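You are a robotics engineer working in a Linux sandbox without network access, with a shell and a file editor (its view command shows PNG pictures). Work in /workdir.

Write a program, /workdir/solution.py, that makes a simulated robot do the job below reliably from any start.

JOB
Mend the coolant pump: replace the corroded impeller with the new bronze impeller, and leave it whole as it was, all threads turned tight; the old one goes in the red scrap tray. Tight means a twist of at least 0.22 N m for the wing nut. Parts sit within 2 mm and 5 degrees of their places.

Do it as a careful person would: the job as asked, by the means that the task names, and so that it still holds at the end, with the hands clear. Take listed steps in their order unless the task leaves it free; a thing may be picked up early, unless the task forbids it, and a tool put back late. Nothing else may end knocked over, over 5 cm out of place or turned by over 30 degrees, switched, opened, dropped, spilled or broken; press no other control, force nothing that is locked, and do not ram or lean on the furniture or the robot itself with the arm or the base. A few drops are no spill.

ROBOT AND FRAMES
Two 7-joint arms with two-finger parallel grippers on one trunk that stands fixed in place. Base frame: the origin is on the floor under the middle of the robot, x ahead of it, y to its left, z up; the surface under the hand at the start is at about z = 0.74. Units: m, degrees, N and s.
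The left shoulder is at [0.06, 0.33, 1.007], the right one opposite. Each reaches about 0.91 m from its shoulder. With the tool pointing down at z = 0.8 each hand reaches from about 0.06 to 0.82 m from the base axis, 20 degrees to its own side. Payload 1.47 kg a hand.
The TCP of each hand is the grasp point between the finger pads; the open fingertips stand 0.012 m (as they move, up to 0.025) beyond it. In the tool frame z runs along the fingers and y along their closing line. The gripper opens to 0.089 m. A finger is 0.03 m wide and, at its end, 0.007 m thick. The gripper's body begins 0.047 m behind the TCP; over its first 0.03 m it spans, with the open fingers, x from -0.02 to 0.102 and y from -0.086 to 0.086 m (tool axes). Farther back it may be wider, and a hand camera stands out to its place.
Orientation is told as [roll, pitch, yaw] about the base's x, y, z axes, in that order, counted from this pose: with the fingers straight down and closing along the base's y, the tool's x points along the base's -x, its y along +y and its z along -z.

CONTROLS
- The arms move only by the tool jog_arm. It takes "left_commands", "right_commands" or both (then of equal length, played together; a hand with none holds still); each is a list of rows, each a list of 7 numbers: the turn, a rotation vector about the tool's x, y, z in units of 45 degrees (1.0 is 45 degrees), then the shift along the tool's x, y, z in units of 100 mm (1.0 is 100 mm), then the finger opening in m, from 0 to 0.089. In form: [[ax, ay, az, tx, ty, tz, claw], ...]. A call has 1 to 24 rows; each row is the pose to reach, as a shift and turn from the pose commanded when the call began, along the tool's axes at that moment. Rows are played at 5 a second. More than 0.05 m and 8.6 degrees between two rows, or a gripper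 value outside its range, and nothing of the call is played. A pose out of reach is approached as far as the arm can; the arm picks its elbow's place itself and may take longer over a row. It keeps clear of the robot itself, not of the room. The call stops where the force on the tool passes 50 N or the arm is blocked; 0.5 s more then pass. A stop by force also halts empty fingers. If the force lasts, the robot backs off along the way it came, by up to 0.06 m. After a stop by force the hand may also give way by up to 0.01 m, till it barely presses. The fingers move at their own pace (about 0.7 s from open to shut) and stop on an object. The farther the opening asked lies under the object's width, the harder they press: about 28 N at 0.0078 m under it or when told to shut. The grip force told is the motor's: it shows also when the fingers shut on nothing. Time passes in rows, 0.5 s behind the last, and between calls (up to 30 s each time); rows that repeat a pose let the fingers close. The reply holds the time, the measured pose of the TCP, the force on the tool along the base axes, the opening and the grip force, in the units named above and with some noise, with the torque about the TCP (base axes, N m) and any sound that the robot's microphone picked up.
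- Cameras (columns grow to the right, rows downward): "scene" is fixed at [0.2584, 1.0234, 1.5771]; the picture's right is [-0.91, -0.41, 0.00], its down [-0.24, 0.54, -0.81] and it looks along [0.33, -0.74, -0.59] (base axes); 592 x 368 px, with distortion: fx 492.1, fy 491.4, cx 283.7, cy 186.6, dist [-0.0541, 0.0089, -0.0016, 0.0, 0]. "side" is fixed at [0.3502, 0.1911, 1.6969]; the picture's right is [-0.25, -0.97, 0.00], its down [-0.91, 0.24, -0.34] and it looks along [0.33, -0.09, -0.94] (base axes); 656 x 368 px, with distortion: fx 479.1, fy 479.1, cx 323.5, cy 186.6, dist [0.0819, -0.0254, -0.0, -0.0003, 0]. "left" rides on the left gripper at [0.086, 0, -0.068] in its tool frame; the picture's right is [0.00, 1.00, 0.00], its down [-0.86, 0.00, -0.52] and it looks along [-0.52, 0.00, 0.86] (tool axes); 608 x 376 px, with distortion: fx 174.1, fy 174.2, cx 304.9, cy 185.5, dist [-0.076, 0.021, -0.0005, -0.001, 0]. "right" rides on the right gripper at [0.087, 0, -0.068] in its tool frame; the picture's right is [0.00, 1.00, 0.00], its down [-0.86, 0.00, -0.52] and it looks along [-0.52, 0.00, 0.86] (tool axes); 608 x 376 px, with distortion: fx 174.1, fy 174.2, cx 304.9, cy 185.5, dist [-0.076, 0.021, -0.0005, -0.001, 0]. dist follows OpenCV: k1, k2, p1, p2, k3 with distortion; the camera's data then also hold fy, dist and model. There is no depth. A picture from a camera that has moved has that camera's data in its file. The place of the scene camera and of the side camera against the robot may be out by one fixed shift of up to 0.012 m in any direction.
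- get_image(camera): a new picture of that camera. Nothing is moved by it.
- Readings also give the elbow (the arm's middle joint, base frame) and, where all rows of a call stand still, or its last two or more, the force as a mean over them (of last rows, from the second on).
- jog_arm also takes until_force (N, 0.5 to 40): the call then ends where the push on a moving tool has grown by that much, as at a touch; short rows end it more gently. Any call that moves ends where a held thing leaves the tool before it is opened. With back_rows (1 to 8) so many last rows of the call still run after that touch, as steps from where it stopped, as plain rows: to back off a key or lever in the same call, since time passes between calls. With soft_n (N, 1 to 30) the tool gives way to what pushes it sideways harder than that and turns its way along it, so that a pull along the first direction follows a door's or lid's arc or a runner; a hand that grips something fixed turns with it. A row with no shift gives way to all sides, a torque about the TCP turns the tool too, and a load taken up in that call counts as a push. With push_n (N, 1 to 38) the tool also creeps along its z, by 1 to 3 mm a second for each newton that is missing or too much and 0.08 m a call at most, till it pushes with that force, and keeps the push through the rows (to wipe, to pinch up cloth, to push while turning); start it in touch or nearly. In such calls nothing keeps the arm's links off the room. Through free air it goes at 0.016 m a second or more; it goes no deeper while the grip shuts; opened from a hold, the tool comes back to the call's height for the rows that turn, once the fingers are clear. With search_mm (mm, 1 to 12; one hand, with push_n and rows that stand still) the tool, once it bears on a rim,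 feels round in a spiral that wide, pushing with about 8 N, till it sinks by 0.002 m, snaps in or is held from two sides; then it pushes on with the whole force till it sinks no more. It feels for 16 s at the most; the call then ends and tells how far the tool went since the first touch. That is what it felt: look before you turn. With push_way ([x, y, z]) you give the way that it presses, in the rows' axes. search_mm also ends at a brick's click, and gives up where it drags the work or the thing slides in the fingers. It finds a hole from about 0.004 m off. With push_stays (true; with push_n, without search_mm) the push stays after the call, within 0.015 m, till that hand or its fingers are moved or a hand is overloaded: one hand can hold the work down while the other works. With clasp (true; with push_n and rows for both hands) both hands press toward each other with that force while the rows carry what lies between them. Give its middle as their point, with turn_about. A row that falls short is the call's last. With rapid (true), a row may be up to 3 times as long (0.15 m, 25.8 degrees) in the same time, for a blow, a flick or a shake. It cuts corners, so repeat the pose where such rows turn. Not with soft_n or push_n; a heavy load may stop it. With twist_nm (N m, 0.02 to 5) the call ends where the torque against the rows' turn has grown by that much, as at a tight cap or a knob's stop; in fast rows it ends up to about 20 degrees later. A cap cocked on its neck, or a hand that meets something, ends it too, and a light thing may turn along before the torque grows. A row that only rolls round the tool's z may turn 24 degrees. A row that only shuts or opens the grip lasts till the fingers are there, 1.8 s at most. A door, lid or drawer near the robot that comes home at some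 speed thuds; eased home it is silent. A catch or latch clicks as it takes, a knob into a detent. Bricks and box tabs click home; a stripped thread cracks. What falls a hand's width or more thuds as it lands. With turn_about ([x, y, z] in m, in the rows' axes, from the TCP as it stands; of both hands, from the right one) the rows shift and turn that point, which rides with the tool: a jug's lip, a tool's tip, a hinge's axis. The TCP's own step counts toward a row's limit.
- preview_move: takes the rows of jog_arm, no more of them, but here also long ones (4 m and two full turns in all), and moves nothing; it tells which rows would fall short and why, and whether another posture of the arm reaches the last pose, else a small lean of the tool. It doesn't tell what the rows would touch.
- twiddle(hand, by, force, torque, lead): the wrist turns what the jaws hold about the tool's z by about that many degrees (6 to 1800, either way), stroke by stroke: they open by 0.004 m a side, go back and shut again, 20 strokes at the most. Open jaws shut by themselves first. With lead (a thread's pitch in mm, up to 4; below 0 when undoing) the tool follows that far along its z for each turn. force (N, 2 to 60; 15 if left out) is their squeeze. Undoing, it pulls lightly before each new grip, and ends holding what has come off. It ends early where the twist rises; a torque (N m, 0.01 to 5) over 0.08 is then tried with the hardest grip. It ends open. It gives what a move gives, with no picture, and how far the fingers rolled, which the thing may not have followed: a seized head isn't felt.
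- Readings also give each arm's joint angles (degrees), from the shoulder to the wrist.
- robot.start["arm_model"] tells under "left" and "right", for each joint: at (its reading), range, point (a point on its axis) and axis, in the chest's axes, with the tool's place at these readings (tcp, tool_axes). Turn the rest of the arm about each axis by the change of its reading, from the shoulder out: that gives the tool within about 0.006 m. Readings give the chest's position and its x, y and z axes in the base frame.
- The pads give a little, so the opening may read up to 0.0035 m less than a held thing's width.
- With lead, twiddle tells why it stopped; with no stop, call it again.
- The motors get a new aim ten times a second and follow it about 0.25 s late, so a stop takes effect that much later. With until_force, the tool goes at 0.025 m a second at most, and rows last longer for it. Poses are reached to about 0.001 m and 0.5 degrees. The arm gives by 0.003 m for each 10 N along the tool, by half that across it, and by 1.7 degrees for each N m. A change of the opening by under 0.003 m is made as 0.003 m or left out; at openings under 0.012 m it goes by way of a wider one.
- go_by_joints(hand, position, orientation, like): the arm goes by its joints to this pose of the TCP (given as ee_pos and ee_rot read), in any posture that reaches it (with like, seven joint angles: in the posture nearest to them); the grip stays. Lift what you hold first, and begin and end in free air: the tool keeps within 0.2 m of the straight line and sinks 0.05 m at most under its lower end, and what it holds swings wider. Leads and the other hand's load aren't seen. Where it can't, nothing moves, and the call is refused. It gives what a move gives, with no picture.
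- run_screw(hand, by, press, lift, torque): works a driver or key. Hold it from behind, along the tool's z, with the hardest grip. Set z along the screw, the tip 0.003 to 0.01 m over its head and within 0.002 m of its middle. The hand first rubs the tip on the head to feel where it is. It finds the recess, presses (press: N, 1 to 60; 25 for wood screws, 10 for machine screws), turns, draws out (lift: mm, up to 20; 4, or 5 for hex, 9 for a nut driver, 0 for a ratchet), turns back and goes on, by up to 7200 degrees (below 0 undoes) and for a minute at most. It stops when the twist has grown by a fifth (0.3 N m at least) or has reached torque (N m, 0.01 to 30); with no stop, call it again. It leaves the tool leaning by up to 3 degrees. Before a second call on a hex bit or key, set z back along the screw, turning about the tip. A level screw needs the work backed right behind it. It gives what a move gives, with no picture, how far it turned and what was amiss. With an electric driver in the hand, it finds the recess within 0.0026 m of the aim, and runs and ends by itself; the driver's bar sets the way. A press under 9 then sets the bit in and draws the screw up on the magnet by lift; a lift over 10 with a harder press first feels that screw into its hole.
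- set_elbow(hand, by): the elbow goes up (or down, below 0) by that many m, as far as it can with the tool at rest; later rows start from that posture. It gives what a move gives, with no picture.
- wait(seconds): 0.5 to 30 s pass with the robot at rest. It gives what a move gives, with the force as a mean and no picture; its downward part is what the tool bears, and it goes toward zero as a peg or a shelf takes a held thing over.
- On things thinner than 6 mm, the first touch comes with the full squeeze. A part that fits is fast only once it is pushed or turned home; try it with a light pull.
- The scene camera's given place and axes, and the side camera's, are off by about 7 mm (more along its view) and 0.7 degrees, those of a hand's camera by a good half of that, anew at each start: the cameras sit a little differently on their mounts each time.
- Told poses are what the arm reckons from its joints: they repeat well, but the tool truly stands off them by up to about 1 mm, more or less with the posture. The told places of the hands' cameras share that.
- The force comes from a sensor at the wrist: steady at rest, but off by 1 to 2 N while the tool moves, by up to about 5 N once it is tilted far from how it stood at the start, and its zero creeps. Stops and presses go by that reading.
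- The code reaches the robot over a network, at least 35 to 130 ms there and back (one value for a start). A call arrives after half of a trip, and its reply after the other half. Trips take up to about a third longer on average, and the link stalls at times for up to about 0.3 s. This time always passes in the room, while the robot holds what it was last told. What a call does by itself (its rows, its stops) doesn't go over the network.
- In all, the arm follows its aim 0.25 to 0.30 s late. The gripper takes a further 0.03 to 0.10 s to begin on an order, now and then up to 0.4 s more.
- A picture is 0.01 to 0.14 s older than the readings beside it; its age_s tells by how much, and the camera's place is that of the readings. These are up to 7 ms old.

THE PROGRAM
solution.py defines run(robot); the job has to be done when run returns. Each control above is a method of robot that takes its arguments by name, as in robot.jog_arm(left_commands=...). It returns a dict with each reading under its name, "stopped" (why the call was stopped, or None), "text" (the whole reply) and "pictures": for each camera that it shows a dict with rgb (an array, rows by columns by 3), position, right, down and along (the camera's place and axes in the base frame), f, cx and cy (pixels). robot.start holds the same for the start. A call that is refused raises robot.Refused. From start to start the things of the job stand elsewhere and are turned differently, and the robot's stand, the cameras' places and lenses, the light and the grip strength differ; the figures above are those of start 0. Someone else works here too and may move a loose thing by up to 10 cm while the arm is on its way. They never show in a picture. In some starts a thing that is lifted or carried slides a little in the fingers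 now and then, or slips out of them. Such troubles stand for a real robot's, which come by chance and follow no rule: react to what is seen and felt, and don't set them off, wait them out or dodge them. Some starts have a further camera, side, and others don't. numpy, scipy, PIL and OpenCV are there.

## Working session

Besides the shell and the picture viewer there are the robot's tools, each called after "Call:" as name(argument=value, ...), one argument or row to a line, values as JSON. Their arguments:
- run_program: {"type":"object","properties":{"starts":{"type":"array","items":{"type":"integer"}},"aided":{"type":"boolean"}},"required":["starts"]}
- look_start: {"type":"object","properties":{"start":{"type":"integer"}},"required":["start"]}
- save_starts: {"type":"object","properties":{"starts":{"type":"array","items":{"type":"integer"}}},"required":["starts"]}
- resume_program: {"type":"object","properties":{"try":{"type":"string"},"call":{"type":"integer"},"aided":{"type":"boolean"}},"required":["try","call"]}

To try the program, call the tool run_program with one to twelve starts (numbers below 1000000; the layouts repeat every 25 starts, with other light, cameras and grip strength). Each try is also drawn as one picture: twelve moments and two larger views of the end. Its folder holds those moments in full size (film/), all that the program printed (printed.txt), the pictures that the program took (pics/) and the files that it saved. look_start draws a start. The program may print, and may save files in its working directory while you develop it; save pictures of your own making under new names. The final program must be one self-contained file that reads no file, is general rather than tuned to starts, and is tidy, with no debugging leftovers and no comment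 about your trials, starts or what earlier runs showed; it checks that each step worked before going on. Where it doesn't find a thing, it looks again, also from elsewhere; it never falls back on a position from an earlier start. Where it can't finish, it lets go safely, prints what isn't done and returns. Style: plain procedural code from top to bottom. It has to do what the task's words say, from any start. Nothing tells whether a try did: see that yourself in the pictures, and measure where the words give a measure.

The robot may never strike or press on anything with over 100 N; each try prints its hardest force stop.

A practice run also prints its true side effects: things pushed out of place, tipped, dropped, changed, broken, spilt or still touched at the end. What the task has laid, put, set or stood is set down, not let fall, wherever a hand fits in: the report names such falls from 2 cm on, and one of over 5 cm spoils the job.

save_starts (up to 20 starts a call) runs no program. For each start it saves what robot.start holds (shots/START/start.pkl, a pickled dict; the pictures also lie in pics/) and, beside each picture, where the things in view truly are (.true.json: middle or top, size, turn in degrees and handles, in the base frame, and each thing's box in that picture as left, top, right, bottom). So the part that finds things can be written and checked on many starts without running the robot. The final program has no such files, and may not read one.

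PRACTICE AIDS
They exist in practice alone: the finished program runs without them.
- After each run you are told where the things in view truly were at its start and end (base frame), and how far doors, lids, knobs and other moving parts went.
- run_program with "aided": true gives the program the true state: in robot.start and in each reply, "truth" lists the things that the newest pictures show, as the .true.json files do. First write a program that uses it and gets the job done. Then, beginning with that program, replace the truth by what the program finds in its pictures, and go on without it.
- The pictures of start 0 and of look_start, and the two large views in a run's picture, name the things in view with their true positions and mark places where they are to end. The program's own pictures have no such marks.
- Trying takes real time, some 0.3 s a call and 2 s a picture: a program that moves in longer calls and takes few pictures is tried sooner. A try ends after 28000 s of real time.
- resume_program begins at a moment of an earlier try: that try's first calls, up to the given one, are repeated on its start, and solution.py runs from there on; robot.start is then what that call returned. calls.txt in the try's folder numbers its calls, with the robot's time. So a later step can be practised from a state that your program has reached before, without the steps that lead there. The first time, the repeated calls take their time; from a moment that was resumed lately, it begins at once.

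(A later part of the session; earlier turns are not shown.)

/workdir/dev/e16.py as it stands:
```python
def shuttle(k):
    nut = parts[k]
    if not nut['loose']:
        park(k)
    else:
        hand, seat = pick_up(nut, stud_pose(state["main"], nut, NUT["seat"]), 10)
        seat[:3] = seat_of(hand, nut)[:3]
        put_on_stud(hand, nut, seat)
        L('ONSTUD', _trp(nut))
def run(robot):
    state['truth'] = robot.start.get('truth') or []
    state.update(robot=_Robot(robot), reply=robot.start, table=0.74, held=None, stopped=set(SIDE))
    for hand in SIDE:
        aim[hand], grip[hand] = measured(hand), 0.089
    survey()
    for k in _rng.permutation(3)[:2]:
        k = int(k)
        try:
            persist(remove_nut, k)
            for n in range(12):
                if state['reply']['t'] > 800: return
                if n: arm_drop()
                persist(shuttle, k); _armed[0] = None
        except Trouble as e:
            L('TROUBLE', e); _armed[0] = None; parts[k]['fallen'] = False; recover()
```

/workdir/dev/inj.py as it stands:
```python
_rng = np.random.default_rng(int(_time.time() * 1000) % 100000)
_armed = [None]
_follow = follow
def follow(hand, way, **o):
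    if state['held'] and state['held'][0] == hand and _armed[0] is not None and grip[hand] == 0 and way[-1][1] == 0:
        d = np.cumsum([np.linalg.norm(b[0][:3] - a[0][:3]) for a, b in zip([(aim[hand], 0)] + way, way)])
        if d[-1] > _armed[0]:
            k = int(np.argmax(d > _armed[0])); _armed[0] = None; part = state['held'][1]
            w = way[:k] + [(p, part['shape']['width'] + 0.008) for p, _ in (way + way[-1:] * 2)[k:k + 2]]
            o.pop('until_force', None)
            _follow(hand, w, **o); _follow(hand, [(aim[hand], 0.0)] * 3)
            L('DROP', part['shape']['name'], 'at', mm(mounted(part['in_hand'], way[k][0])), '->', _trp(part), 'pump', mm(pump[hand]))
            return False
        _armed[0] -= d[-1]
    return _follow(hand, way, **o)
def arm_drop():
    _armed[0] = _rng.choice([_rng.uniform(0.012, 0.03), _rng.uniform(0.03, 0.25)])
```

```bash
cd /workdir/dev; wc -l p*.py dbg.py inj.py e16.py; cat p1_head.py p2_shapes.py
```

```text
  185 p1_head.py
   89 p2_shapes.py
  198 p3_vision.py
  352 p4_handling.py
  311 p5_job.py
   66 dbg.py
   17 inj.py
   25 e16.py
 1243 total
"""Replace the impeller of the coolant pump.

A pose is [x, y, z, yaw, lean about x, lean about y] in the base frame (m, degrees). For a part it tells
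the middle of its foot, for a hand the point between its closed fingertips.
"""
import cv2
import numpy as np
from scipy.spatial.transform import Rotation

# ------------------------------------------------------------------------------------------------ robot

SIDE = {"left": 1, "right": -1}
DOWN = np.diag([-1.0, 1.0, -1.0])
TIP = 0.025                     # closed fingertips beyond the TCP
ROLL_RANGE = (30.0, 320.0)      # usable turn of the wrist, counted from "camera toward the shoulder"
LONGEST_STRETCH = 0.638         # shoulder to wrist, a little short of the straight arm

state = {}
aim = {}
grip = {}
mount = {}


class Mishap(Exception):
    """One attempt at a step went wrong; it can be tried again."""


class Trouble(Exception):
    """A step of the job cannot be done."""


def pose_of(x, y, z, yaw=0.0, lean=(0.0, 0.0)):
    return np.array([x, y, z, yaw, *lean], float)


def raised(pose, by):
    return pose + [0, 0, by, 0, 0, 0]


def at_height(pose, z):
    return raised(pose, z - pose[2])


def rotation(pose):
    lean = Rotation.from_rotvec([pose[4], pose[5], 0], degrees=True)
    return (lean * Rotation.from_euler("z", pose[3], degrees=True)).as_matrix()


def nearest_angle(angle, near, period=360.0):
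    return angle + period * np.round((near - angle) / period)


def pose_from(position, axes, near_yaw):
    hinge = np.cross([0, 0, 1], axes[:, 2])
    sine = max(np.linalg.norm(hinge), 1e-12)
    lean = hinge / sine * np.degrees(np.arctan2(sine, axes[2, 2]))
    flat = Rotation.from_rotvec(-lean, degrees=True).as_matrix() @ axes
    return pose_of(*position, nearest_angle(np.degrees(np.arctan2(flat[1, 0], flat[0, 0])), near_yaw), lean[:2])


def carried(pose, start, end):
    """Where pose goes when the frame that it is fixed to goes from start to end."""
    turn = rotation(end) @ rotation(start).T
    return pose_from(end[:3] + turn @ (pose[:3] - start[:3]), turn @ rotation(pose), pose[3] + end[3] - start[3])


def mounted(local, pose):
    return carried(local, np.zeros(6), pose)


def placed(points, pose):
    return points @ rotation(pose).T + pose[:3]


def apart(a, b):
    return float(np.hypot(a[0] - b[0], a[1] - b[1]))


def tilt(pose):
    return float(np.hypot(pose[4], pose[5]))


def shoulder(hand):
    return np.array([0.06, 0.33 * SIDE[hand], 1.007])


def bearing(hand, place):
    return np.degrees(np.arctan2(place[1] - shoulder(hand)[1], place[0] - shoulder(hand)[0]))


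def tool_frame(pose):
    axes = rotation(pose) @ DOWN
    return pose[:3] - TIP * axes[:, 2], axes


def stretch(hand, pose):
    tcp, axes = tool_frame(pose)
    arm = tcp - 0.247 * axes[:, 2] - shoulder(hand)
    along = arm @ axes[:, 2]
    return np.hypot(along, np.sqrt(arm @ arm - along ** 2) - 0.076)


def within_reach(hand, pose):
    """The pose with its fingers leant away from the shoulder as far as the arm needs to get there."""
    angle = np.radians(bearing(hand, pose))
    for lean in np.arange(0, 30, 0.5):
        leant = pose + [0, 0, 0, 0, lean * np.sin(angle), -lean * np.cos(angle)]
        if stretch(hand, leant) <= LONGEST_STRETCH:
            break
    return leant


def stance(hand, place, height, roll):
    return within_reach(hand, pose_of(*place[:2], height, bearing(hand, place) + SIDE[hand] * roll))


def roll_of(hand, pose):
    return SIDE[hand] * (pose[3] - bearing(hand, pose))


def reading(hand, name):
    return state["reply"][f"{hand}_{name}"]


def measured(hand):
    axes = Rotation.from_euler("xyz", reading(hand, "ee_rot"), degrees=True).as_matrix()
    tip = np.array(reading(hand, "ee_pos")) - TIP * axes[:, 2]
    return pose_from(tip, axes, bearing(hand, tip) + SIDE[hand] * (reading(hand, "joint angles")[6] + 180))


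def follow(hand, way, **options):
    """Play (pose, opening) steps. Tells whether the hand went all the way."""
    for first in range(0, len(way), 24):
        steps = way[first:first + 24]
        origin, axes = tool_frame(aim[hand])
        rows = []
        for pose, opening in steps:
            tcp, to_axes = tool_frame(pose)
            turn = Rotation.from_matrix(axes.T @ to_axes).as_rotvec(degrees=True) / 45
            rows.append([float(v) for v in (*turn, *(axes.T @ (tcp - origin) * 10), opening)])
        reply = state["reply"] = state["robot"].jog_arm(**{hand + "_commands": rows}, **options)
        aim[hand], grip[hand] = steps[-1][0].copy(), steps[-1][1]
        if reply["stopped"] or "out of reach" in reply["text"]:
            aim[hand] = measured(hand)
            state["stopped"].add(hand)
            return False
    return True


def line(start, end, opening, step, turn):
    count = int(max(1, np.ceil(np.linalg.norm(end[:3] - start[:3]) / step - 1e-6),
                    np.ceil(np.linalg.norm(end[3:] - start[3:]) / turn - 1e-6)))
    return [(start + (end - start) * k / count, opening) for k in range(1, count + 1)]


def move(hand, pose, opening=None, step=0.04, turn=8.0, hold=0, **options):
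    way = line(aim[hand], pose, grip[hand] if opening is None else opening, step, turn)
    if turn > 8:
        options["rapid"] = True
    return follow(hand, way + way[-1:] * hold, **options)


def set_fingers(hand, opening):
    follow(hand, [(aim[hand], opening)])
    return reading(hand, "opening")


def lower(hand, by, force=3.0, step=0.001):
    """Go straight down. Tells whether something was touched on the way."""
    return not move(hand, raised(aim[hand], -by), step=step, until_force=force)


def settle(hand):
    """In free air: give the arm its aim afresh, as a stop leaves the commanded pose slightly off, and let it rest."""
    tcp, axes = tool_frame(aim[hand])
    angles = Rotation.from_matrix(axes @ DOWN).as_euler("xyz", degrees=True)
    if hand in state["stopped"]:
        try:
            state["reply"] = state["robot"].go_by_joints(hand=hand, position=tcp.tolist(), orientation=angles.tolist(),
                                                         like=list(reading(hand, "joint angles")))
            state["stopped"].remove(hand)
        except state["robot"].Refused:
            aim[hand] = measured(hand)
    move(hand, aim[hand])


# ----------------------------------------------------------------------------------------------- shapes
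# An edge point is [x, y, z, outward normal (3), colour weights (3), wall]. The weighted colour is higher
# on the inner side. With a wall below it (wall > 0) an edge only counts where that wall faces away from
# the camera, at the foot of a wall (wall < 0) only where it faces the camera.
# A solid is an upright cylinder (x, y, radius, bottom, top).

LIGHT, GREEN, RED, TEAL, WARM = (1 / 3, 1 / 3, 1 / 3), (0, 1, 0), (1, -1, 0), (-1, 1, 0), (1, 0, -1)
STUDS = [(0.066 * np.cos(a), 0.066 * np.sin(a)) for a in np.radians([0, 120, 240])]
IMPELLER_SEAT, SHAFT_TOP, COVER_SEAT, NUT_SEAT, STUD_TOP, TUBE_TOP = 0.043, 0.071, 0.064, 0.072, 0.085, 0.104
PLATE_TOP, TRAY_FLOOR, TRAY_RIM = 0.008, 0.004, 0.030
THREAD, HALF_TURNS = 0.0075, 12         # how far a wing nut rises and turns before it is loose


def edge_points(points, z, normals, colour, wall):
    return np.array([[*p, z, *n, 0, *colour, wall] for p, n in zip(points, normals)])


def ring(x, y, z, radius, colour, count, hole=False, wall=0.0):
    angle = np.linspace(0, 2 * np.pi, count, endpoint=False)
    normals = np.stack([np.cos(angle), np.sin(angle)], 1)
    return edge_points([x, y] + radius * normals, z, -normals if hole else normals, colour, wall)


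def polygon(corners, z, colour, count, margin, hole=False, wall=0.0):
    points, normals = [], []
    for a, b in zip(np.array(corners), np.roll(corners, -1, 0)):
        points += [a + (b - a) * t for t in np.linspace(margin, 1 - margin, count)]
        normals += [np.array([b[1] - a[1], a[0] - b[0]]) / np.linalg.norm(b - a) * (-1 if hole else 1)] * count
    return edge_points(points, z, normals, colour, wall)


def box(x0, x1, y0, y1):
    return [(x0, y0), (x1, y0), (x1, y1), (x0, y1)]


def vane(turn):
    u = np.linspace(-0.85, 0.8, 10) + np.array([[0], [1e-3]])
    angle = np.radians(turn - 3.88 + 27.44 * u - 0.71 * u * u)
    middle, ahead = (0.027 + 0.012 * u)[..., None] * np.stack([np.cos(angle), np.sin(angle)], -1)
    normals = (ahead - middle)[:, ::-1] * [1, -1] / np.linalg.norm(ahead - middle, axis=1)[:, None]
    return np.vstack([edge_points(middle + s * 0.00117 * normals, 0.0145, s * normals, GREEN, 0) for s in (1, -1)])


def cover_edges(z):
    return [ring(0, 0, z + 0.008, 0.0551, LIGHT, 90, wall=0.008), ring(0, 0, z + 0.04, 0.0161, LIGHT, 36, hole=True),
            *[ring(x, y, z + 0.008, 0.0122, LIGHT, 24, wall=0.008) for x, y in STUDS]]


def cover_solids(z):
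    return [(0, 0, 0.023, z + 0.008, z + 0.04), (0, 0, 0.056, z, z + 0.0075),
            *[(x, y, 0.013, z, z + 0.0075) for x, y in STUDS]]


HEXAGON = [(np.cos(a), np.sin(a)) for a in np.radians(np.arange(0, 360, 60))]
PLATE = [polygon(box(-0.075, 0.0747, -0.0848, 0.0848), 0.0075, TEAL, 14, 0.05, wall=0.008),
         polygon(box(-0.0725, -0.0596, -0.05, 0.05), 0.009, LIGHT, 12, 0.2)]
HOUSING = [(0, 0, 0.056, 0.03, 0.063), *[(x, y, 0.014, 0.04, 0.063) for x, y in STUDS]]
CLOSED_PUMP = dict(
    edges=np.vstack(PLATE + cover_edges(COVER_SEAT)), period=360, radius=0.11, paint="teal", level=0.01,
    solids=HOUSING + cover_solids(COVER_SEAT) + [(x, y, 0.009, NUT_SEAT, STUD_TOP) for x, y in STUDS])
TRAY = dict(
    edges=np.vstack([polygon(box(-0.07, 0.07, -0.07, 0.07), TRAY_RIM, RED, 14, 0.12, wall=0.03),
                     polygon(box(-0.07, 0.07, -0.07, 0.07), 0, RED, 14, 0.12, wall=-0.03)]),
    name="scrap tray", solids=[], period=90, radius=0.1, paint="red", level=0.015, rise=0.002)
NEW_IMPELLER = dict(
    name="bronze impeller",
    edges=np.vstack([ring(0, 0, 0.0026, 0.0397, WARM, 70), *[vane(turn) for turn in range(0, 360, 60)],
                     ring(0, 0, 0.029, 0.0119, GREEN, 24),
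                     polygon(0.0058 * np.array(HEXAGON), 0.029, LIGHT, 4, 0.25, hole=True)]),
    solids=[(0, 0, 0.013, 0.004, 0.028), (0, 0, 0.04, 0, 0.0026)], period=60, radius=0.04, height=0.029,
    paint="bronze", level=0.01, width=0.024, opening=0.045, grip_height=0.016,
    seat=IMPELLER_SEAT, entry=SHAFT_TOP - IMPELLER_SEAT, rise=0.001, other_hand=3)
OLD_IMPELLER = dict(NEW_IMPELLER, name="corroded impeller", paint="brown", rise=0.004)
COVER = dict(
    name="cover",
    edges=np.vstack(cover_edges(0) + [ring(x, y, 0.008, 0.005, LIGHT, 16, hole=True, wall=0.008) for x, y in STUDS]),
    solids=cover_solids(0), period=120, radius=0.078, height=0.04,
    paint="light", level=0.008, width=0.044, opening=0.068, grip_height=0.016,
    seat=COVER_SEAT, entry=STUD_TOP - COVER_SEAT, rise=0.001, other_hand=10)
NUT = dict(
    name="wing nut",
    edges=np.vstack([ring(0, 0, 0.00985, 0.0076, LIGHT, 20), ring(0, 0, 0.00985, 0.0045, LIGHT, 14, hole=True),
                     polygon(box(0.0108, 0.0172, -0.0016, 0.0016), 0.0198, LIGHT, 3, 0.3),
                     polygon(box(-0.0172, -0.0108, -0.0016, 0.0016), 0.0198, LIGHT, 3, 0.3)]),
    solids=[], period=180, radius=0.02, height=0.02,
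    paint="light", level=0.012, width=0.016, opening=0.046, grip_height=0.002,
    seat=NUT_SEAT + THREAD, entry=STUD_TOP - NUT_SEAT - THREAD, rise=0.0005, other_hand=15)
```

```bash
cd /workdir/dev; cat p3_vision.py
```

```text
# ----------------------------------------------------------------------------------------------- vision


def view_from(camera, picture):
    view = dict(picture, camera=camera, image=picture["rgb"].astype(np.float32), position=np.array(picture["position"]),
                axes=Rotation.from_matrix(np.array([picture[k] for k in ("right", "down", "along")]).T).as_matrix())
    if camera in SIDE:
        view.update(hand=measured(camera), opening=reading(camera, "opening"))
    return view


def look(camera):
    return view_from(camera, state["robot"].get_image(camera=camera)["pictures"][camera])


def camera_frame(view):
    offset = mount.get(view["camera"], np.zeros(6))
    return view["position"] + view["axes"] @ offset[:3], view["axes"] @ Rotation.from_rotvec(offset[3:]).as_matrix()


def project(view, points):
    position, axes = camera_frame(view)
    local = (points - position) @ axes
    depth = np.maximum(local[..., 2], 1e-3)
    x, y = local[..., 0] / depth, local[..., 1] / depth
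    k1, k2, p1, p2, k3 = view.get("dist", np.zeros(5))
    r2 = x * x + y * y
    scale = 1 + r2 * (k1 + r2 * (k2 + r2 * k3))
    return np.stack([view["cx"] + view["f"] * (x * scale + 2 * p1 * x * y + p2 * (r2 + 2 * x * x)),
                     view["cy"] + view.get("fy", view["f"]) * (y * scale + p1 * (r2 + 2 * y * y) + 2 * p2 * x * y)], -1)


def sample(image, pixels, how=cv2.INTER_LINEAR):
    pixels = pixels.astype(np.float32)
    return cv2.remap(image, pixels[..., 0], pixels[..., 1], how, borderMode=cv2.BORDER_REPLICATE)


def in_sight(view, points, things=()):
    """Which points lie in the picture and behind neither the gripper nor one of the (shape, pose) things."""
    eye = camera_frame(view)[0]
    pixels = project(view, points)
    seen = np.all((pixels > 6) & (pixels < np.array(view["image"].shape[1::-1]) - 7), -1)
    if "hand" in view:
        tcp, axes = tool_frame(view["hand"])
        source, target = (eye - tcp) @ axes, (points - tcp) @ axes
        for x in (0.018, 0, -0.018):
            t = (x - source[0]) / np.minimum(target[..., 0] - source[0], -1e-6)
            y = np.abs(source[1] + t * (target[..., 1] - source[1])) - view["opening"] / 2
            z = source[2] + t * (target[..., 2] - source[2])
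            seen &= ~((t < 1) & ((z < -0.04) | (z < 0.028) & (y > -0.002) & (y < 0.021 - 0.4 * z)))
    for shape, pose in things:
        axes = rotation(pose)
        source, target = (eye - pose[:3]) @ axes, (points - pose[:3]) @ axes
        for x, y, radius, bottom, top in shape["solids"]:
            for z in np.linspace(bottom, top, 5):
                t = (z - target[..., 2]) / (source[2] - target[..., 2])
                cut = target[..., :2] + t[..., None] * (source[:2] - target[..., :2]) - [x, y]
                seen &= ~((z > target[..., 2] - 0.0005) & (top > target[..., 2] + 0.0005)
                          & (np.linalg.norm(cut, axis=-1) < radius))
    return seen


def outline(view, shape, pose, others):
    """The visible edge points of a shape: their rows, places, pixels and outward directions in the picture."""
    edges, axes = shape["edges"], rotation(pose)
    points, normals = placed(edges[:, :3], pose), edges[:, 3:6] @ axes.T
    rays = camera_frame(view)[0] - points
    keep = edges[:, 9] * np.sum(normals * rays, 1) / np.abs(rays @ axes[:, 2]) < 0.0003
    keep &= in_sight(view, points, [(shape, pose), *others])
    points, normals = points[keep], normals[keep]
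    pixels = project(view, points)
    along = project(view, points + 1e-4 * np.cross(axes[:, 2], normals)) - pixels
    across = along[:, ::-1] * [1, -1] / np.maximum(np.linalg.norm(along, axis=1), 1e-9)[:, None]
    across *= np.sign(np.sum(across * (project(view, points + 1e-4 * normals) - pixels), 1))[:, None]
    return edges[keep], points, pixels, across


def scan(views, shape, pose, span, yaws, others=()):
    """The pose on a grid round the given one at which the shape's edges show the most contrast."""
    steps = np.linspace(-span, span, 2 * int(np.ceil(span / min(0.003, shape["radius"] / 20))) + 1)
    shifts = np.array([(x, y, 0) for x in steps for y in steps])
    images = [cv2.GaussianBlur(view["image"], (0, 0), 0.7) for view in views]
    best, best_score = pose, -np.inf
    for yaw in yaws:
        turned = pose + [0, 0, 0, yaw, 0, 0]
        total, count = np.zeros(len(shifts)), 10
        for view, image in zip(views, images):
            edges, points, _, across = outline(view, shape, turned, others)
            if len(edges):
                pixels = project(view, points + shifts[:, None])
                step = sample(image, pixels - 1.5 * across) - sample(image, pixels + 1.5 * across)
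                total += np.tanh(np.einsum("snc,nc->sn", step, edges[:, 6:9]) / 20).sum(1)
                count += len(edges)
        if total.max() / count > best_score:
            best, best_score = turned + [*shifts[total.argmax()], 0, 0, 0], total.max() / count
    return best


def match_edges(view, shape, pose, others, reach):
    """For each visible edge point: its place on the shape, the nearest fitting edge, its normal and a weight."""
    edges, _, pixels, across = outline(view, shape, pose, others)
    if not len(edges):
        return edges[:, :3], pixels, across, np.zeros(0)
    offsets = np.arange(-reach - 1, reach + 1.01, 0.25)
    lines = pixels[:, None] + offsets[:, None] * across[:, None]
    colours = np.mean([sample(view["image"], lines + side * across[:, None, ::-1] * [1, -1], cv2.INTER_CUBIC)
                       for side in (-0.7, 0, 0.7)], 0)
    profile = np.einsum("nsc,nc->ns", colours, edges[:, 6:9])
    slope, offsets = (profile[:, :-6] - profile[:, 6:]) / 1.5, offsets[4:-4]
    before, here, after = slope[:, :-2], slope[:, 1:-1], slope[:, 2:]
    peaks = (here >= before) & (here > after) & (here > 2.5)
    pick = np.arange(len(edges)), np.argmax(peaks * here * np.exp(-0.5 * (offsets / reach) ** 2), 1)
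    bend = np.minimum(before[pick] - 2 * here[pick] + after[pick], -1e-6)
    offset = offsets[pick[1]] + 0.25 * np.clip(0.5 * (before[pick] - after[pick]) / bend, -1, 1) - 0.17
    return edges[:, :3], pixels + offset[:, None] * across, across, peaks[pick] * np.minimum(1, here[pick] / 12)


NARROW, MEDIUM, WIDE = (2, 1.5, 1.5), (4, 3, 2, 2, 1.5), (8, 5, 3, 2, 2, 1.5)     # pixels searched, round by round


def fit(views, shape, pose, slack, others=(), reaches=MEDIUM, calibrate=None):
    """Pull a pose onto the edges in the views; slack tells how sure each of its six numbers is.

    With calibrate, the mount of that camera is adjusted too. Returns the pose and the share of edge points
    that agree with it.
    """
    prior, sigma = np.array(pose, float), np.array(slack, float)
    if calibrate:
        prior, sigma = np.append(prior, np.zeros(6)), np.append(sigma, [0.004] * 3 + [0.008] * 3)
    values = np.append(pose, mount[calibrate]) if calibrate else prior.copy()

    def misses(trial):
        if calibrate:
            mount[calibrate] = trial[6:]
        return np.concatenate([np.sum((project(view, placed(points, trial[:6])) - found) * across, 1)
                               for view, (points, found, across, _) in zip(views, matches)])

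    for reach in reaches:
        matches = [match_edges(view, shape, values[:6], others, reach) for view in views]
        strength = np.concatenate([match[3] for match in matches])
        miss = misses(values)
        slopes = np.stack([(misses(values + nudge * 1e-3) - miss) * 1e3 for nudge in np.diag(sigma)], 1)
        change = np.zeros(len(values))
        for _ in range(8):
            weight = 4 * strength / (1 + ((miss + slopes @ change) / (0.2 * reach)) ** 2)
            change = np.linalg.solve(slopes.T @ (slopes * weight[:, None]) + np.eye(len(values)),
                                     -slopes.T @ (weight * miss) - (values - prior) / sigma)
        values = values + change * sigma
        miss = misses(values)
    return values[:6], np.sum((strength > 0) & (np.abs(miss) < 0.7)) / max(len(miss), 0.3 * len(shape["edges"]))


CELL = 0.004
GRID = np.stack(np.meshgrid(np.arange(0.28, 0.96, CELL), np.arange(-0.56, 0.56, CELL), indexing="ij"), -1)


def paint_map(view, level):
    """The bench from above, as the view shows it at a height over the top: a mask for each kind of paint."""
    points = np.dstack([GRID, np.full(GRID.shape[:2], state["table"] + level)])
    seen = in_sight(view, points)
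    colours = sample(view["image"], project(view, points))
    if not seen.any():
        seen[0, 0] = True
    levels = colours[seen].sum(1)
    bench = np.median(colours[seen][levels <= np.percentile(levels, 60)], 0)
    red, green, blue = np.moveaxis(colours / np.maximum(bench, 1), -1, 0) + 0.02
    grey = (red + green + blue) / 3
    vivid = 1 - np.minimum(np.minimum(red, green), blue) / np.maximum(np.maximum(red, green), blue)
    masks = dict(teal=(green > 1.35 * red) & (green > blue),
                 red=(red > 1.9 * green) & (green < 1.3 * blue) & (red > 0.8),
                 bronze=(red > 1.15 * green) & (green > 1.35 * blue) & (red > 1.05),
                 brown=(red > 1.1 * green) & (green > 1.07 * blue) & (red < 1.7),
                 light=(vivid < 0.18) & (grey > 1.45),
                 bench=(vivid < 0.15) & (grey > 0.65) & (grey < 1.3))
    return {name: mask & seen for name, mask in masks.items()} | {"seen": seen}


def share(mask, inner, outer):
    """For each cell, the share of the ring round it that the mask covers."""
    reach = int(outer / CELL)
    distance = CELL * np.hypot(*np.mgrid[-reach:reach + 1, -reach:reach + 1])
    kernel = ((distance >= inner) & (distance <= outer)).astype(np.float32)
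    return cv2.filter2D(mask.astype(np.float32), -1, kernel / kernel.sum(), borderType=cv2.BORDER_CONSTANT)


def blobs(view, shape, allowed=True):
    """Places where the view shows a patch of the shape's paint and size, the likeliest first."""
    masks = paint_map(view, shape["level"])
    paint, radius = masks[shape["paint"]], shape["radius"]
    score = share(paint, 0, 0.85 * radius) - share(paint | masks["light"], 1.2 * radius, 1.2 * radius + 0.025)
    score = score * allowed
    places = []
    while len(places) < 4 and score.max() > 0.08:
        places.append(GRID[np.unravel_index(score.argmax(), score.shape)])
        score[np.linalg.norm(GRID - places[-1], axis=-1) < 1.5 * radius] = 0
    return places
```

```bash
cd /workdir/dev; cat p4_handling.py
```

```text
# --------------------------------------------------------------------------------------------- handling
# A part is a dict with its shape, its last known pose, its axis in the pump, "loose" (False while it is on
# its shaft or studs) and "fallen" (True from a slip until it is found again).

HOVER = 0.035                   # height at which a part is brought over the place where it is to stand

parts = {}
pump = {}


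def seat_of(hand, part):
    return mounted(pose_of(*part["axis"], part["shape"]["seat"]), pump[hand])


def obstacles(without=None):
    """Upright cylinders (x, y, radius, top) for all that stands on the bench."""
    body = [(0, 0, 0.057, IMPELLER_SEAT), (0.025, -0.07, 0.025, 0.06), (0.025, -0.095, 0.025, 0.06),
            *[(x, y, 0.007, COVER_SEAT) for x, y in ring(0, 0, 0, 0.051, RED, 30)[:, :2]],
            *[(x, y, 0.014, COVER_SEAT) for x, y in STUDS], *[(x, y, 0.007, STUD_TOP) for x, y in STUDS],
            *[(x, y, 0.048, 0.014) for x, y in box(-0.04, 0.04, -0.05, 0.05)]]
    rim = polygon(box(-0.07, 0.07, -0.07, 0.07), 0, RED, 8, 0)
    things = [(body, pump[state["main"]]), ([(x, y, 0.01, TRAY_RIM) for x, y in rim[:, :2]], parts["tray"]["pose"])]
    for part in parts.values():
        if part is not without and "height" in part["shape"]:
            shape = part["shape"]
            things.append(([(0, 0, shape["radius"], 0.008), (0, 0, 0.022, shape["height"])] if shape is COVER
                           else [(0, 0, shape["radius"], shape["height"])], part["pose"]))
    rows = [(np.array(solids), pose) for solids, pose in things]
    return np.vstack([np.column_stack([placed(solids[:, :3] * [1, 1, 0], pose)[:, :2], solids[:, 2], pose[2] + solids[:, 3]])
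                      for solids, pose in rows])


def clearance(pose, opening, solids):
    """The least gap between the gripper at a pose and the cylinders."""
    fingers = [(x, side * (opening / 2 + out), z) for x in (-0.015, 0, 0.015) for side in (1, -1)
               for z, out in ((0, 0), (0, 0.008), (0.02, 0.012), (0.04, 0.024), (0.06, 0.034))]
    knuckles = [(x, y, 0.072) for x in (-0.025, 0, 0.025) for y in np.linspace(-0.086, 0.086, 11)]
    camera = [(x, y, 0.072) for x in np.linspace(-0.105, -0.04, 5) for y in np.linspace(-0.035, 0.035, 5)]
    points = placed(np.array(fingers + knuckles + camera), pose)[:, None]
    beside = np.linalg.norm(points[..., :2] - solids[:, :2], axis=-1) - solids[:, 2]
    return np.maximum(beside, points[..., 2] - solids[:, 3]).min()


def holds(hand, part):
    return grip[hand] == 0 and abs(reading(hand, "opening") - part["shape"]["width"]) < 0.0035


def confirm_hold(hand, part):
    if not holds(hand, part):
        raise Mishap(f"the {part['shape']['name']} slipped out of the fingers")


def travel(hand, pose, opening=None, part=None):
    """Go up, across and down to a pose, over all that stands in between, with the part if one is held."""
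    start, solids = aim[hand], obstacles(part)
    reach, hang = (part["shape"]["radius"], part["shape"]["grip_height"]) if part else (0.0, 0.0)
    path = np.linspace(start[:2], pose[:2], 40)[:, None]
    near = np.linalg.norm(path - solids[:, :2], axis=-1).min(0) - solids[:, 2] < max(reach, 0.055) + 0.015
    height = max(start[2], pose[2], state["table"] + 0.06, *(solids[near, 3] + hang + 0.015))
    legs = [(within_reach(hand, at_height(start, height)), None)] if height > start[2] + 0.002 else []
    legs += [(within_reach(hand, at_height(pose, height)), opening)]
    legs += [(pose, opening)] if height > pose[2] + 1e-4 else []
    for end, leg_opening in legs:
        arrived = move(hand, end, step=0.025, turn=14) if part else move(hand, end, leg_opening, turn=22)
        if part:
            confirm_hold(hand, part)
        if not arrived and state["reply"]["stopped"]:
            raise Mishap(f"the {hand} arm was stopped on its way")


def rest(hand):
    home = stance(hand, (0.3, 0.4 * SIDE[hand]), state["table"] + 0.26, 40)
    if apart(aim[hand], home) > 0.01:
        height = max(aim[hand][2], state["table"] + 0.17)
        if height > aim[hand][2]:
            move(hand, within_reach(hand, at_height(aim[hand], height)))
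        move(hand, home, turn=22)


def use(hand):
    rest("left" if hand == "right" else "right")
    return hand


def yaw_steps(shape):
    return np.arange(-shape["period"] / 2, shape["period"] / 2, np.clip(0.25 / shape["radius"], 3, 10))


def mistaken(views, part, pose):
    """Whether the thing that the views show at that pose is another one of the part's form."""
    if part["shape"] is NUT:
        return any(other is not part and other["shape"] is NUT and np.linalg.norm(other["pose"][:3] - pose[:3]) < 0.014
                   for other in parts.values())
    if part["shape"] is NEW_IMPELLER or part["shape"] is OLD_IMPELLER:
        disc = np.linalg.norm(GRID - pose[:2], axis=-1) < 0.035
        maps = [paint_map(view, pose[2] + 0.01 - state["table"]) for view in views]
        bronze, seen = (sum(masks[name][disc].sum() for masks in maps) for name in ("bronze", "seen"))
        return (bronze > 0.15 * seen) != (part["shape"] is NEW_IMPELLER)
    return False


def recognise(view, part, within, others=()):
    """The part's pose in a view: as it was last seen, else on the bench at most so far from there, else None."""
    shape, last = part["shape"], part["pose"]
    places = blobs(view, shape, np.linalg.norm(GRID - last[:2], axis=-1) < within)
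    guesses = [pose_of(*place, state["table"], last[3]) for place in [last[:2], *places]]
    if last[2] > state["table"] + 0.003 or tilt(last) > 3:
        guesses.insert(0, last)
    for guess in guesses:
        pose = scan([view], shape, guess, max(0.016, 0.4 * shape["radius"]), yaw_steps(shape), others)
        pose, agreement = fit([view], shape, pose, [0.01, 0.01, shape["rise"], 5, 0.3, 0.3], others)
        if agreement > 0.55 and not mistaken([view], part, pose):
            return pose
    return None


def locate(hand, part):
    """Find a loose part from where the hand is, else from places round about. Tells whether it had kept its place."""
    last, table = part["pose"], state["table"]
    inward = (pump[hand][:2] + [-0.15, 0] - last[:2]) / 3
    lookouts = [((0, 0), 0.14, 30), ((0, 0), 0.14, 150), ((0, 0), 0.14, 270), (inward, 0.22, 30), (2 * inward, 0.22, 180)]
    for lookout in [None, *lookouts]:
        if lookout:
            travel(hand, stance(hand, last[:2] + lookout[0], table + lookout[1], lookout[2]))
        settle(hand)
        pose = recognise(look(hand), part, 0.16 if not lookout or lookout[1] < 0.2 else 1.0)
        if pose is not None:
            part["pose"] = pose
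            return not lookout and apart(pose, last) < 0.012 and abs(pose[3] - last[3]) < 8
    raise Trouble(f"the {part['shape']['name']} is nowhere to be seen")


def look_round(hand, part):
    """Three views of where the part is thought to be, from just above all that stands there."""
    place, solids = part["pose"], obstacles()
    near = np.linalg.norm(solids[:, :2] - place[:2], axis=1) - solids[:, 2] < 0.075
    height = max([state["table"] + 0.04, *solids[near, 3]]) + part["shape"]["height"] + 0.003
    views = []
    for roll in (60, 175, 290):
        travel(hand, stance(hand, place, height, roll), 0.08)
        settle(hand)
        views.append(look(hand))
    return views


def find_fallen(hand, part):
    """Look where a part has come to rest: on its shaft or studs, or on what lies below where it slipped."""
    shape, last, seat = part["shape"], part["pose"], seat_of(hand, part)
    views, guesses, levels = look_round(use(hand), part), [], [0]
    if apart(last, seat) < 0.03:
        guesses += [scan(views, shape, raised(seat, rise), 0, yaw_steps(shape))
                    for rise in np.arange(0, shape["entry"] + 0.002, 0.004)]
    if apart(last, pump[hand]) < 0.15:
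        levels += [PLATE_TOP, COVER_SEAT, NUT_SEAT, STUD_TOP]
    guesses += [scan(views, shape, pose_of(*last[:2], state["table"] + level, last[3]), 0.03, yaw_steps(shape))
                for level in levels]
    fits = [fit(views, shape, guess, [0.005, 0.005, 0.005, 5, 8, 8], reaches=WIDE) for guess in guesses]
    fits = [(agreement, pose) for pose, agreement in fits if agreement > 0.45 and not mistaken(views, part, pose)]
    if fits:
        pose = part["pose"] = max(fits, key=lambda result: result[0])[1]
        part["loose"] = apart(pose, seat) > 0.003 or pose[2] > seat[2] + shape["entry"] - 0.001
    else:
        part.update(pose=pose_of(*last[:2], state["table"], last[3]), loose=True)
        locate(hand, part)
    part["fallen"] = False


def plan_grip(part, target, period):
    """The hand, and its poses at the part and at the target, that lean least and keep clear of all else.

    The part may arrive turned by any multiple of period. The hand only leans about its closing line, so the
    part stays upright in it.
    """
    shape, pose, solids = part["shape"], part["pose"], obstacles(part)
    best, best_cost = None, 60.0

    def tool(part_pose, yaw, pitch):
        relative = np.radians(yaw - part_pose[3])
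        lean = pitch * np.sin(relative), -pitch * np.cos(relative)
        height = shape["grip_height"] + 0.015 * abs(np.sin(np.radians(pitch)))
        return mounted(pose_of(0, 0, height, yaw - part_pose[3], lean), part_pose)

    def cost(hand, tool_pose, lift):
        roll = roll_of(hand, tool_pose)
        if not ROLL_RANGE[0] - 0.5 <= roll <= ROLL_RANGE[1] + 0.5 or stretch(hand, raised(tool_pose, lift)) > LONGEST_STRETCH:
            return np.inf
        gap = clearance(tool_pose, shape["opening"], solids)
        return 4000 * max(0, 0.006 - gap) + 300 * max(0, 0.015 - gap) + 0.01 * min(roll, 400 - roll)

    for pitch in sorted(np.arange(-20, 21, 2), key=abs):
        for hand in SIDE:
            base = abs(pitch) + (0 if hand == state["main"] else shape["other_hand"])
            if base >= best_cost:
                continue
            rolls = np.arange(ROLL_RANGE[0], ROLL_RANGE[1] + 1, 10)
            yaws = bearing(hand, pose) + SIDE[hand] * rolls
            for yaw in set(nearest_angle(pose[3], yaws, 180)) if shape is NUT else yaws:
                start = tool(pose, yaw, pitch)
                start_cost = base + cost(hand, start, 0.005 if part["loose"] else shape["entry"] + 0.003)
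                if start_cost >= best_cost:
                    continue
                for turn in set(nearest_angle(target[3] - pose[3], bearing(hand, target) + SIDE[hand] * rolls - yaw, period)):
                    end = tool(pose_of(*target[:3], pose[3] + turn, target[4:]), yaw + turn, pitch)
                    total = start_cost + cost(hand, end, shape["entry"] + 0.006)
                    if total < best_cost:
                        best, best_cost = (hand, start, end), total
    return best


def pick_up(part, target, period):
    """Grip a part and lift it clear. Returns the hand and the target, turned as the plan has it."""
    shape = part["shape"]
    for _ in range(6):
        plan = plan_grip(part, target, period)
        if not plan:
            raise Trouble(f"the {shape['name']} cannot be gripped where it lies")
        hand, start, end = plan
        planned = part["pose"]
        travel(use(hand), within_reach(hand, at_height(start, planned[2] + shape["height"] + 0.02)), shape["opening"])
        if not part["loose"]:
            settle(hand)
            break
        if locate(hand, part):
            break
    else:
        raise Mishap(f"the {shape['name']} does not stay in one place")
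    shift = part["pose"] - planned
    start = start + [*shift[:3], shift[3] if shape is NUT else 0, 0, 0]
    move(hand, within_reach(hand, at_height(start, part["pose"][2] + shape["height"] + 0.008)))
    if not move(hand, start, step=0.005, until_force=6) and aim[hand][2] > start[2] + 0.003:
        raise Mishap(f"the fingers met something beside the {shape['name']}")
    set_fingers(hand, 0.0)
    if not holds(hand, part):
        raise Mishap(f"the grip missed the {shape['name']}")
    part["in_hand"] = carried(part["pose"], measured(hand), np.zeros(6)) * [1, 0, 1, 1, 1, 1]
    state["held"] = hand, part
    draw = 0.005 if part["loose"] else shape["entry"] + 0.003
    if not move(hand, raised(start, draw), step=0.003, until_force=15) and holds(hand, part):
        raise Mishap(f"the {shape['name']} does not come off")
    part["loose"] = True
    confirm_hold(hand, part)
    move(hand, within_reach(hand, raised(start, HOVER)), step=0.02)
    confirm_hold(hand, part)
    return hand, pose_of(*target[:3], nearest_angle(target[3], part["pose"][3] + end[3] - start[3], period), target[4:])


def tool_for(part, target):
    """The pose of the hand that puts the held part at the target."""
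    return carried(np.zeros(6), part["in_hand"], target)


def check_grip(hand, part):
    """Look how the held part lies in the fingers now; a nut mirrors too much there to be measured. Returns the view."""
    settle(hand)
    confirm_hold(hand, part)
    view = look(hand)
    if part["shape"] is not NUT:
        expected = mounted(part["in_hand"], view["hand"])
        fits = [fit([view], part["shape"], raised(expected, -slide), [0.003, 0.003, 0.003, 4, 4, 4], reaches=WIDE)
                for slide in (0, 0.005, 0.01)]
        pose, agreement = max(fits, key=lambda result: result[1])
        if agreement > 0.4:
            part["in_hand"] = carried(pose, view["hand"], np.zeros(6))
    return view


def release(hand, part):
    """Open the fingers and draw them back. The part stays where the hand has it."""
    part["pose"] = mounted(part["in_hand"], measured(hand))
    set_fingers(hand, part["shape"]["opening"])
    state["held"] = None
    move(hand, within_reach(hand, at_height(aim[hand], part["pose"][2] + part["shape"]["height"] + 0.02)))


def set_down(hand, part, target):
    """From close above, lower the held part until it bears on the level place at target, and let go."""
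    touched = not move(hand, tool_for(part, raised(target, 0.01)), step=0.005, until_force=6) or lower(hand, 0.022)
    confirm_hold(hand, part)
    if not touched or mounted(part["in_hand"], measured(hand))[2] > target[2] + 0.008:
        state["bare"] &= np.linalg.norm(GRID - target[:2], axis=-1) > 0.04
        raise Mishap(f"the {part['shape']['name']} found no level footing")
    release(hand, part)


def free_spot(part, hand):
    """A bare piece of bench near the pump where the hand can set the part down."""
    shape, centre = part["shape"], pump[hand]
    room = cv2.distanceTransform(np.pad(state["bare"], 1).astype(np.uint8), cv2.DIST_L2, 5)[1:-1, 1:-1] * CELL
    for x, y, radius, top in obstacles(part):
        tall = 0.03 if top > state["table"] + 0.05 else 0.0
        room = np.minimum(room, np.linalg.norm(GRID - [x, y], axis=-1) - radius - tall)
    lack = np.maximum(0, max(shape["radius"], 0.035) + 0.025 - room)
    span = np.linalg.norm(GRID - shoulder(hand)[:2], axis=-1)
    cost = 30 * lack + np.linalg.norm(GRID - centre[:2], axis=-1) + 2 * np.maximum(0, GRID[..., 0] - centre[0] + 0.1)
    cost += 10 * (np.maximum(0, span - 0.64) + np.maximum(0, 0.36 - span))
    return pose_of(*GRID[np.unravel_index(cost.argmin(), cost.shape)], state["table"], part["pose"][3])


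def recover():
    """After a mishap: set down what is still held, open the fingers and get them clear."""
    if state["held"]:
        hand, part = state["held"]
        move(hand, aim[hand], hold=1)
        if holds(hand, part) and part["loose"]:
            spot = free_spot(part, hand)
            spot[3] = mounted(part["in_hand"], aim[hand])[3] + bearing(hand, spot) - bearing(hand, aim[hand])
            travel(hand, within_reach(hand, tool_for(part, raised(spot, HOVER))), part=part)
            check_grip(hand, part)
            lower(hand, HOVER + 0.02, step=0.002)
            confirm_hold(hand, part)
            release(hand, part)
        elif not holds(hand, part):
            part.update(pose=at_height(mounted(part["in_hand"], aim[hand]), state["table"]), loose=True, fallen=hand)
        state["held"] = None
    for hand in SIDE:
        if aim[hand][2] < state["table"] + 0.12:
            set_fingers(hand, min(0.089, max(reading(hand, "opening") + 0.012, 0.046)))
            move(hand, within_reach(hand, at_height(aim[hand], state["table"] + 0.13)), step=0.02)


def persist(step, *arguments):
    """Carry out a step, beginning it again after a mishap."""
    for attempt in range(10):
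        try:
            if attempt:
                recover()
            for part in parts.values():
                if part.get("fallen"):
                    find_fallen(part["fallen"], part)
            return step(*arguments)
        except (Mishap, state["robot"].Refused) as mishap:
            print(f"{mishap}; trying again")
    raise Trouble("too many attempts went wrong")


def push_home(hand, part, seat):
    """Carry the held part over its shaft or studs and lower it until it sits there."""
    entry = part["shape"]["entry"]
    travel(hand, tool_for(part, raised(seat, entry + 0.008)), part=part)
    for x, y in [(0, 0), (0, 0), (0.001, 0), (0, 0.001), (-0.001, 0), (0, -0.001)]:
        hover = raised(seat, entry + 0.005) + [x, y, 0, 0, 0, 0]
        if (x, y) == (0, 0):
            check_grip(hand, part)
        move(hand, tool_for(part, hover), step=0.01)
        lower(hand, entry + 0.009, force=6, step=0.0015)
        confirm_hold(hand, part)
        if mounted(part["in_hand"], measured(hand))[2] < seat[2] + 0.0035:
            return
        move(hand, at_height(aim[hand], tool_for(part, hover)[2]), step=0.005)
        settle(hand)
    raise Mishap(f"the {part['shape']['name']} does not go home")
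```

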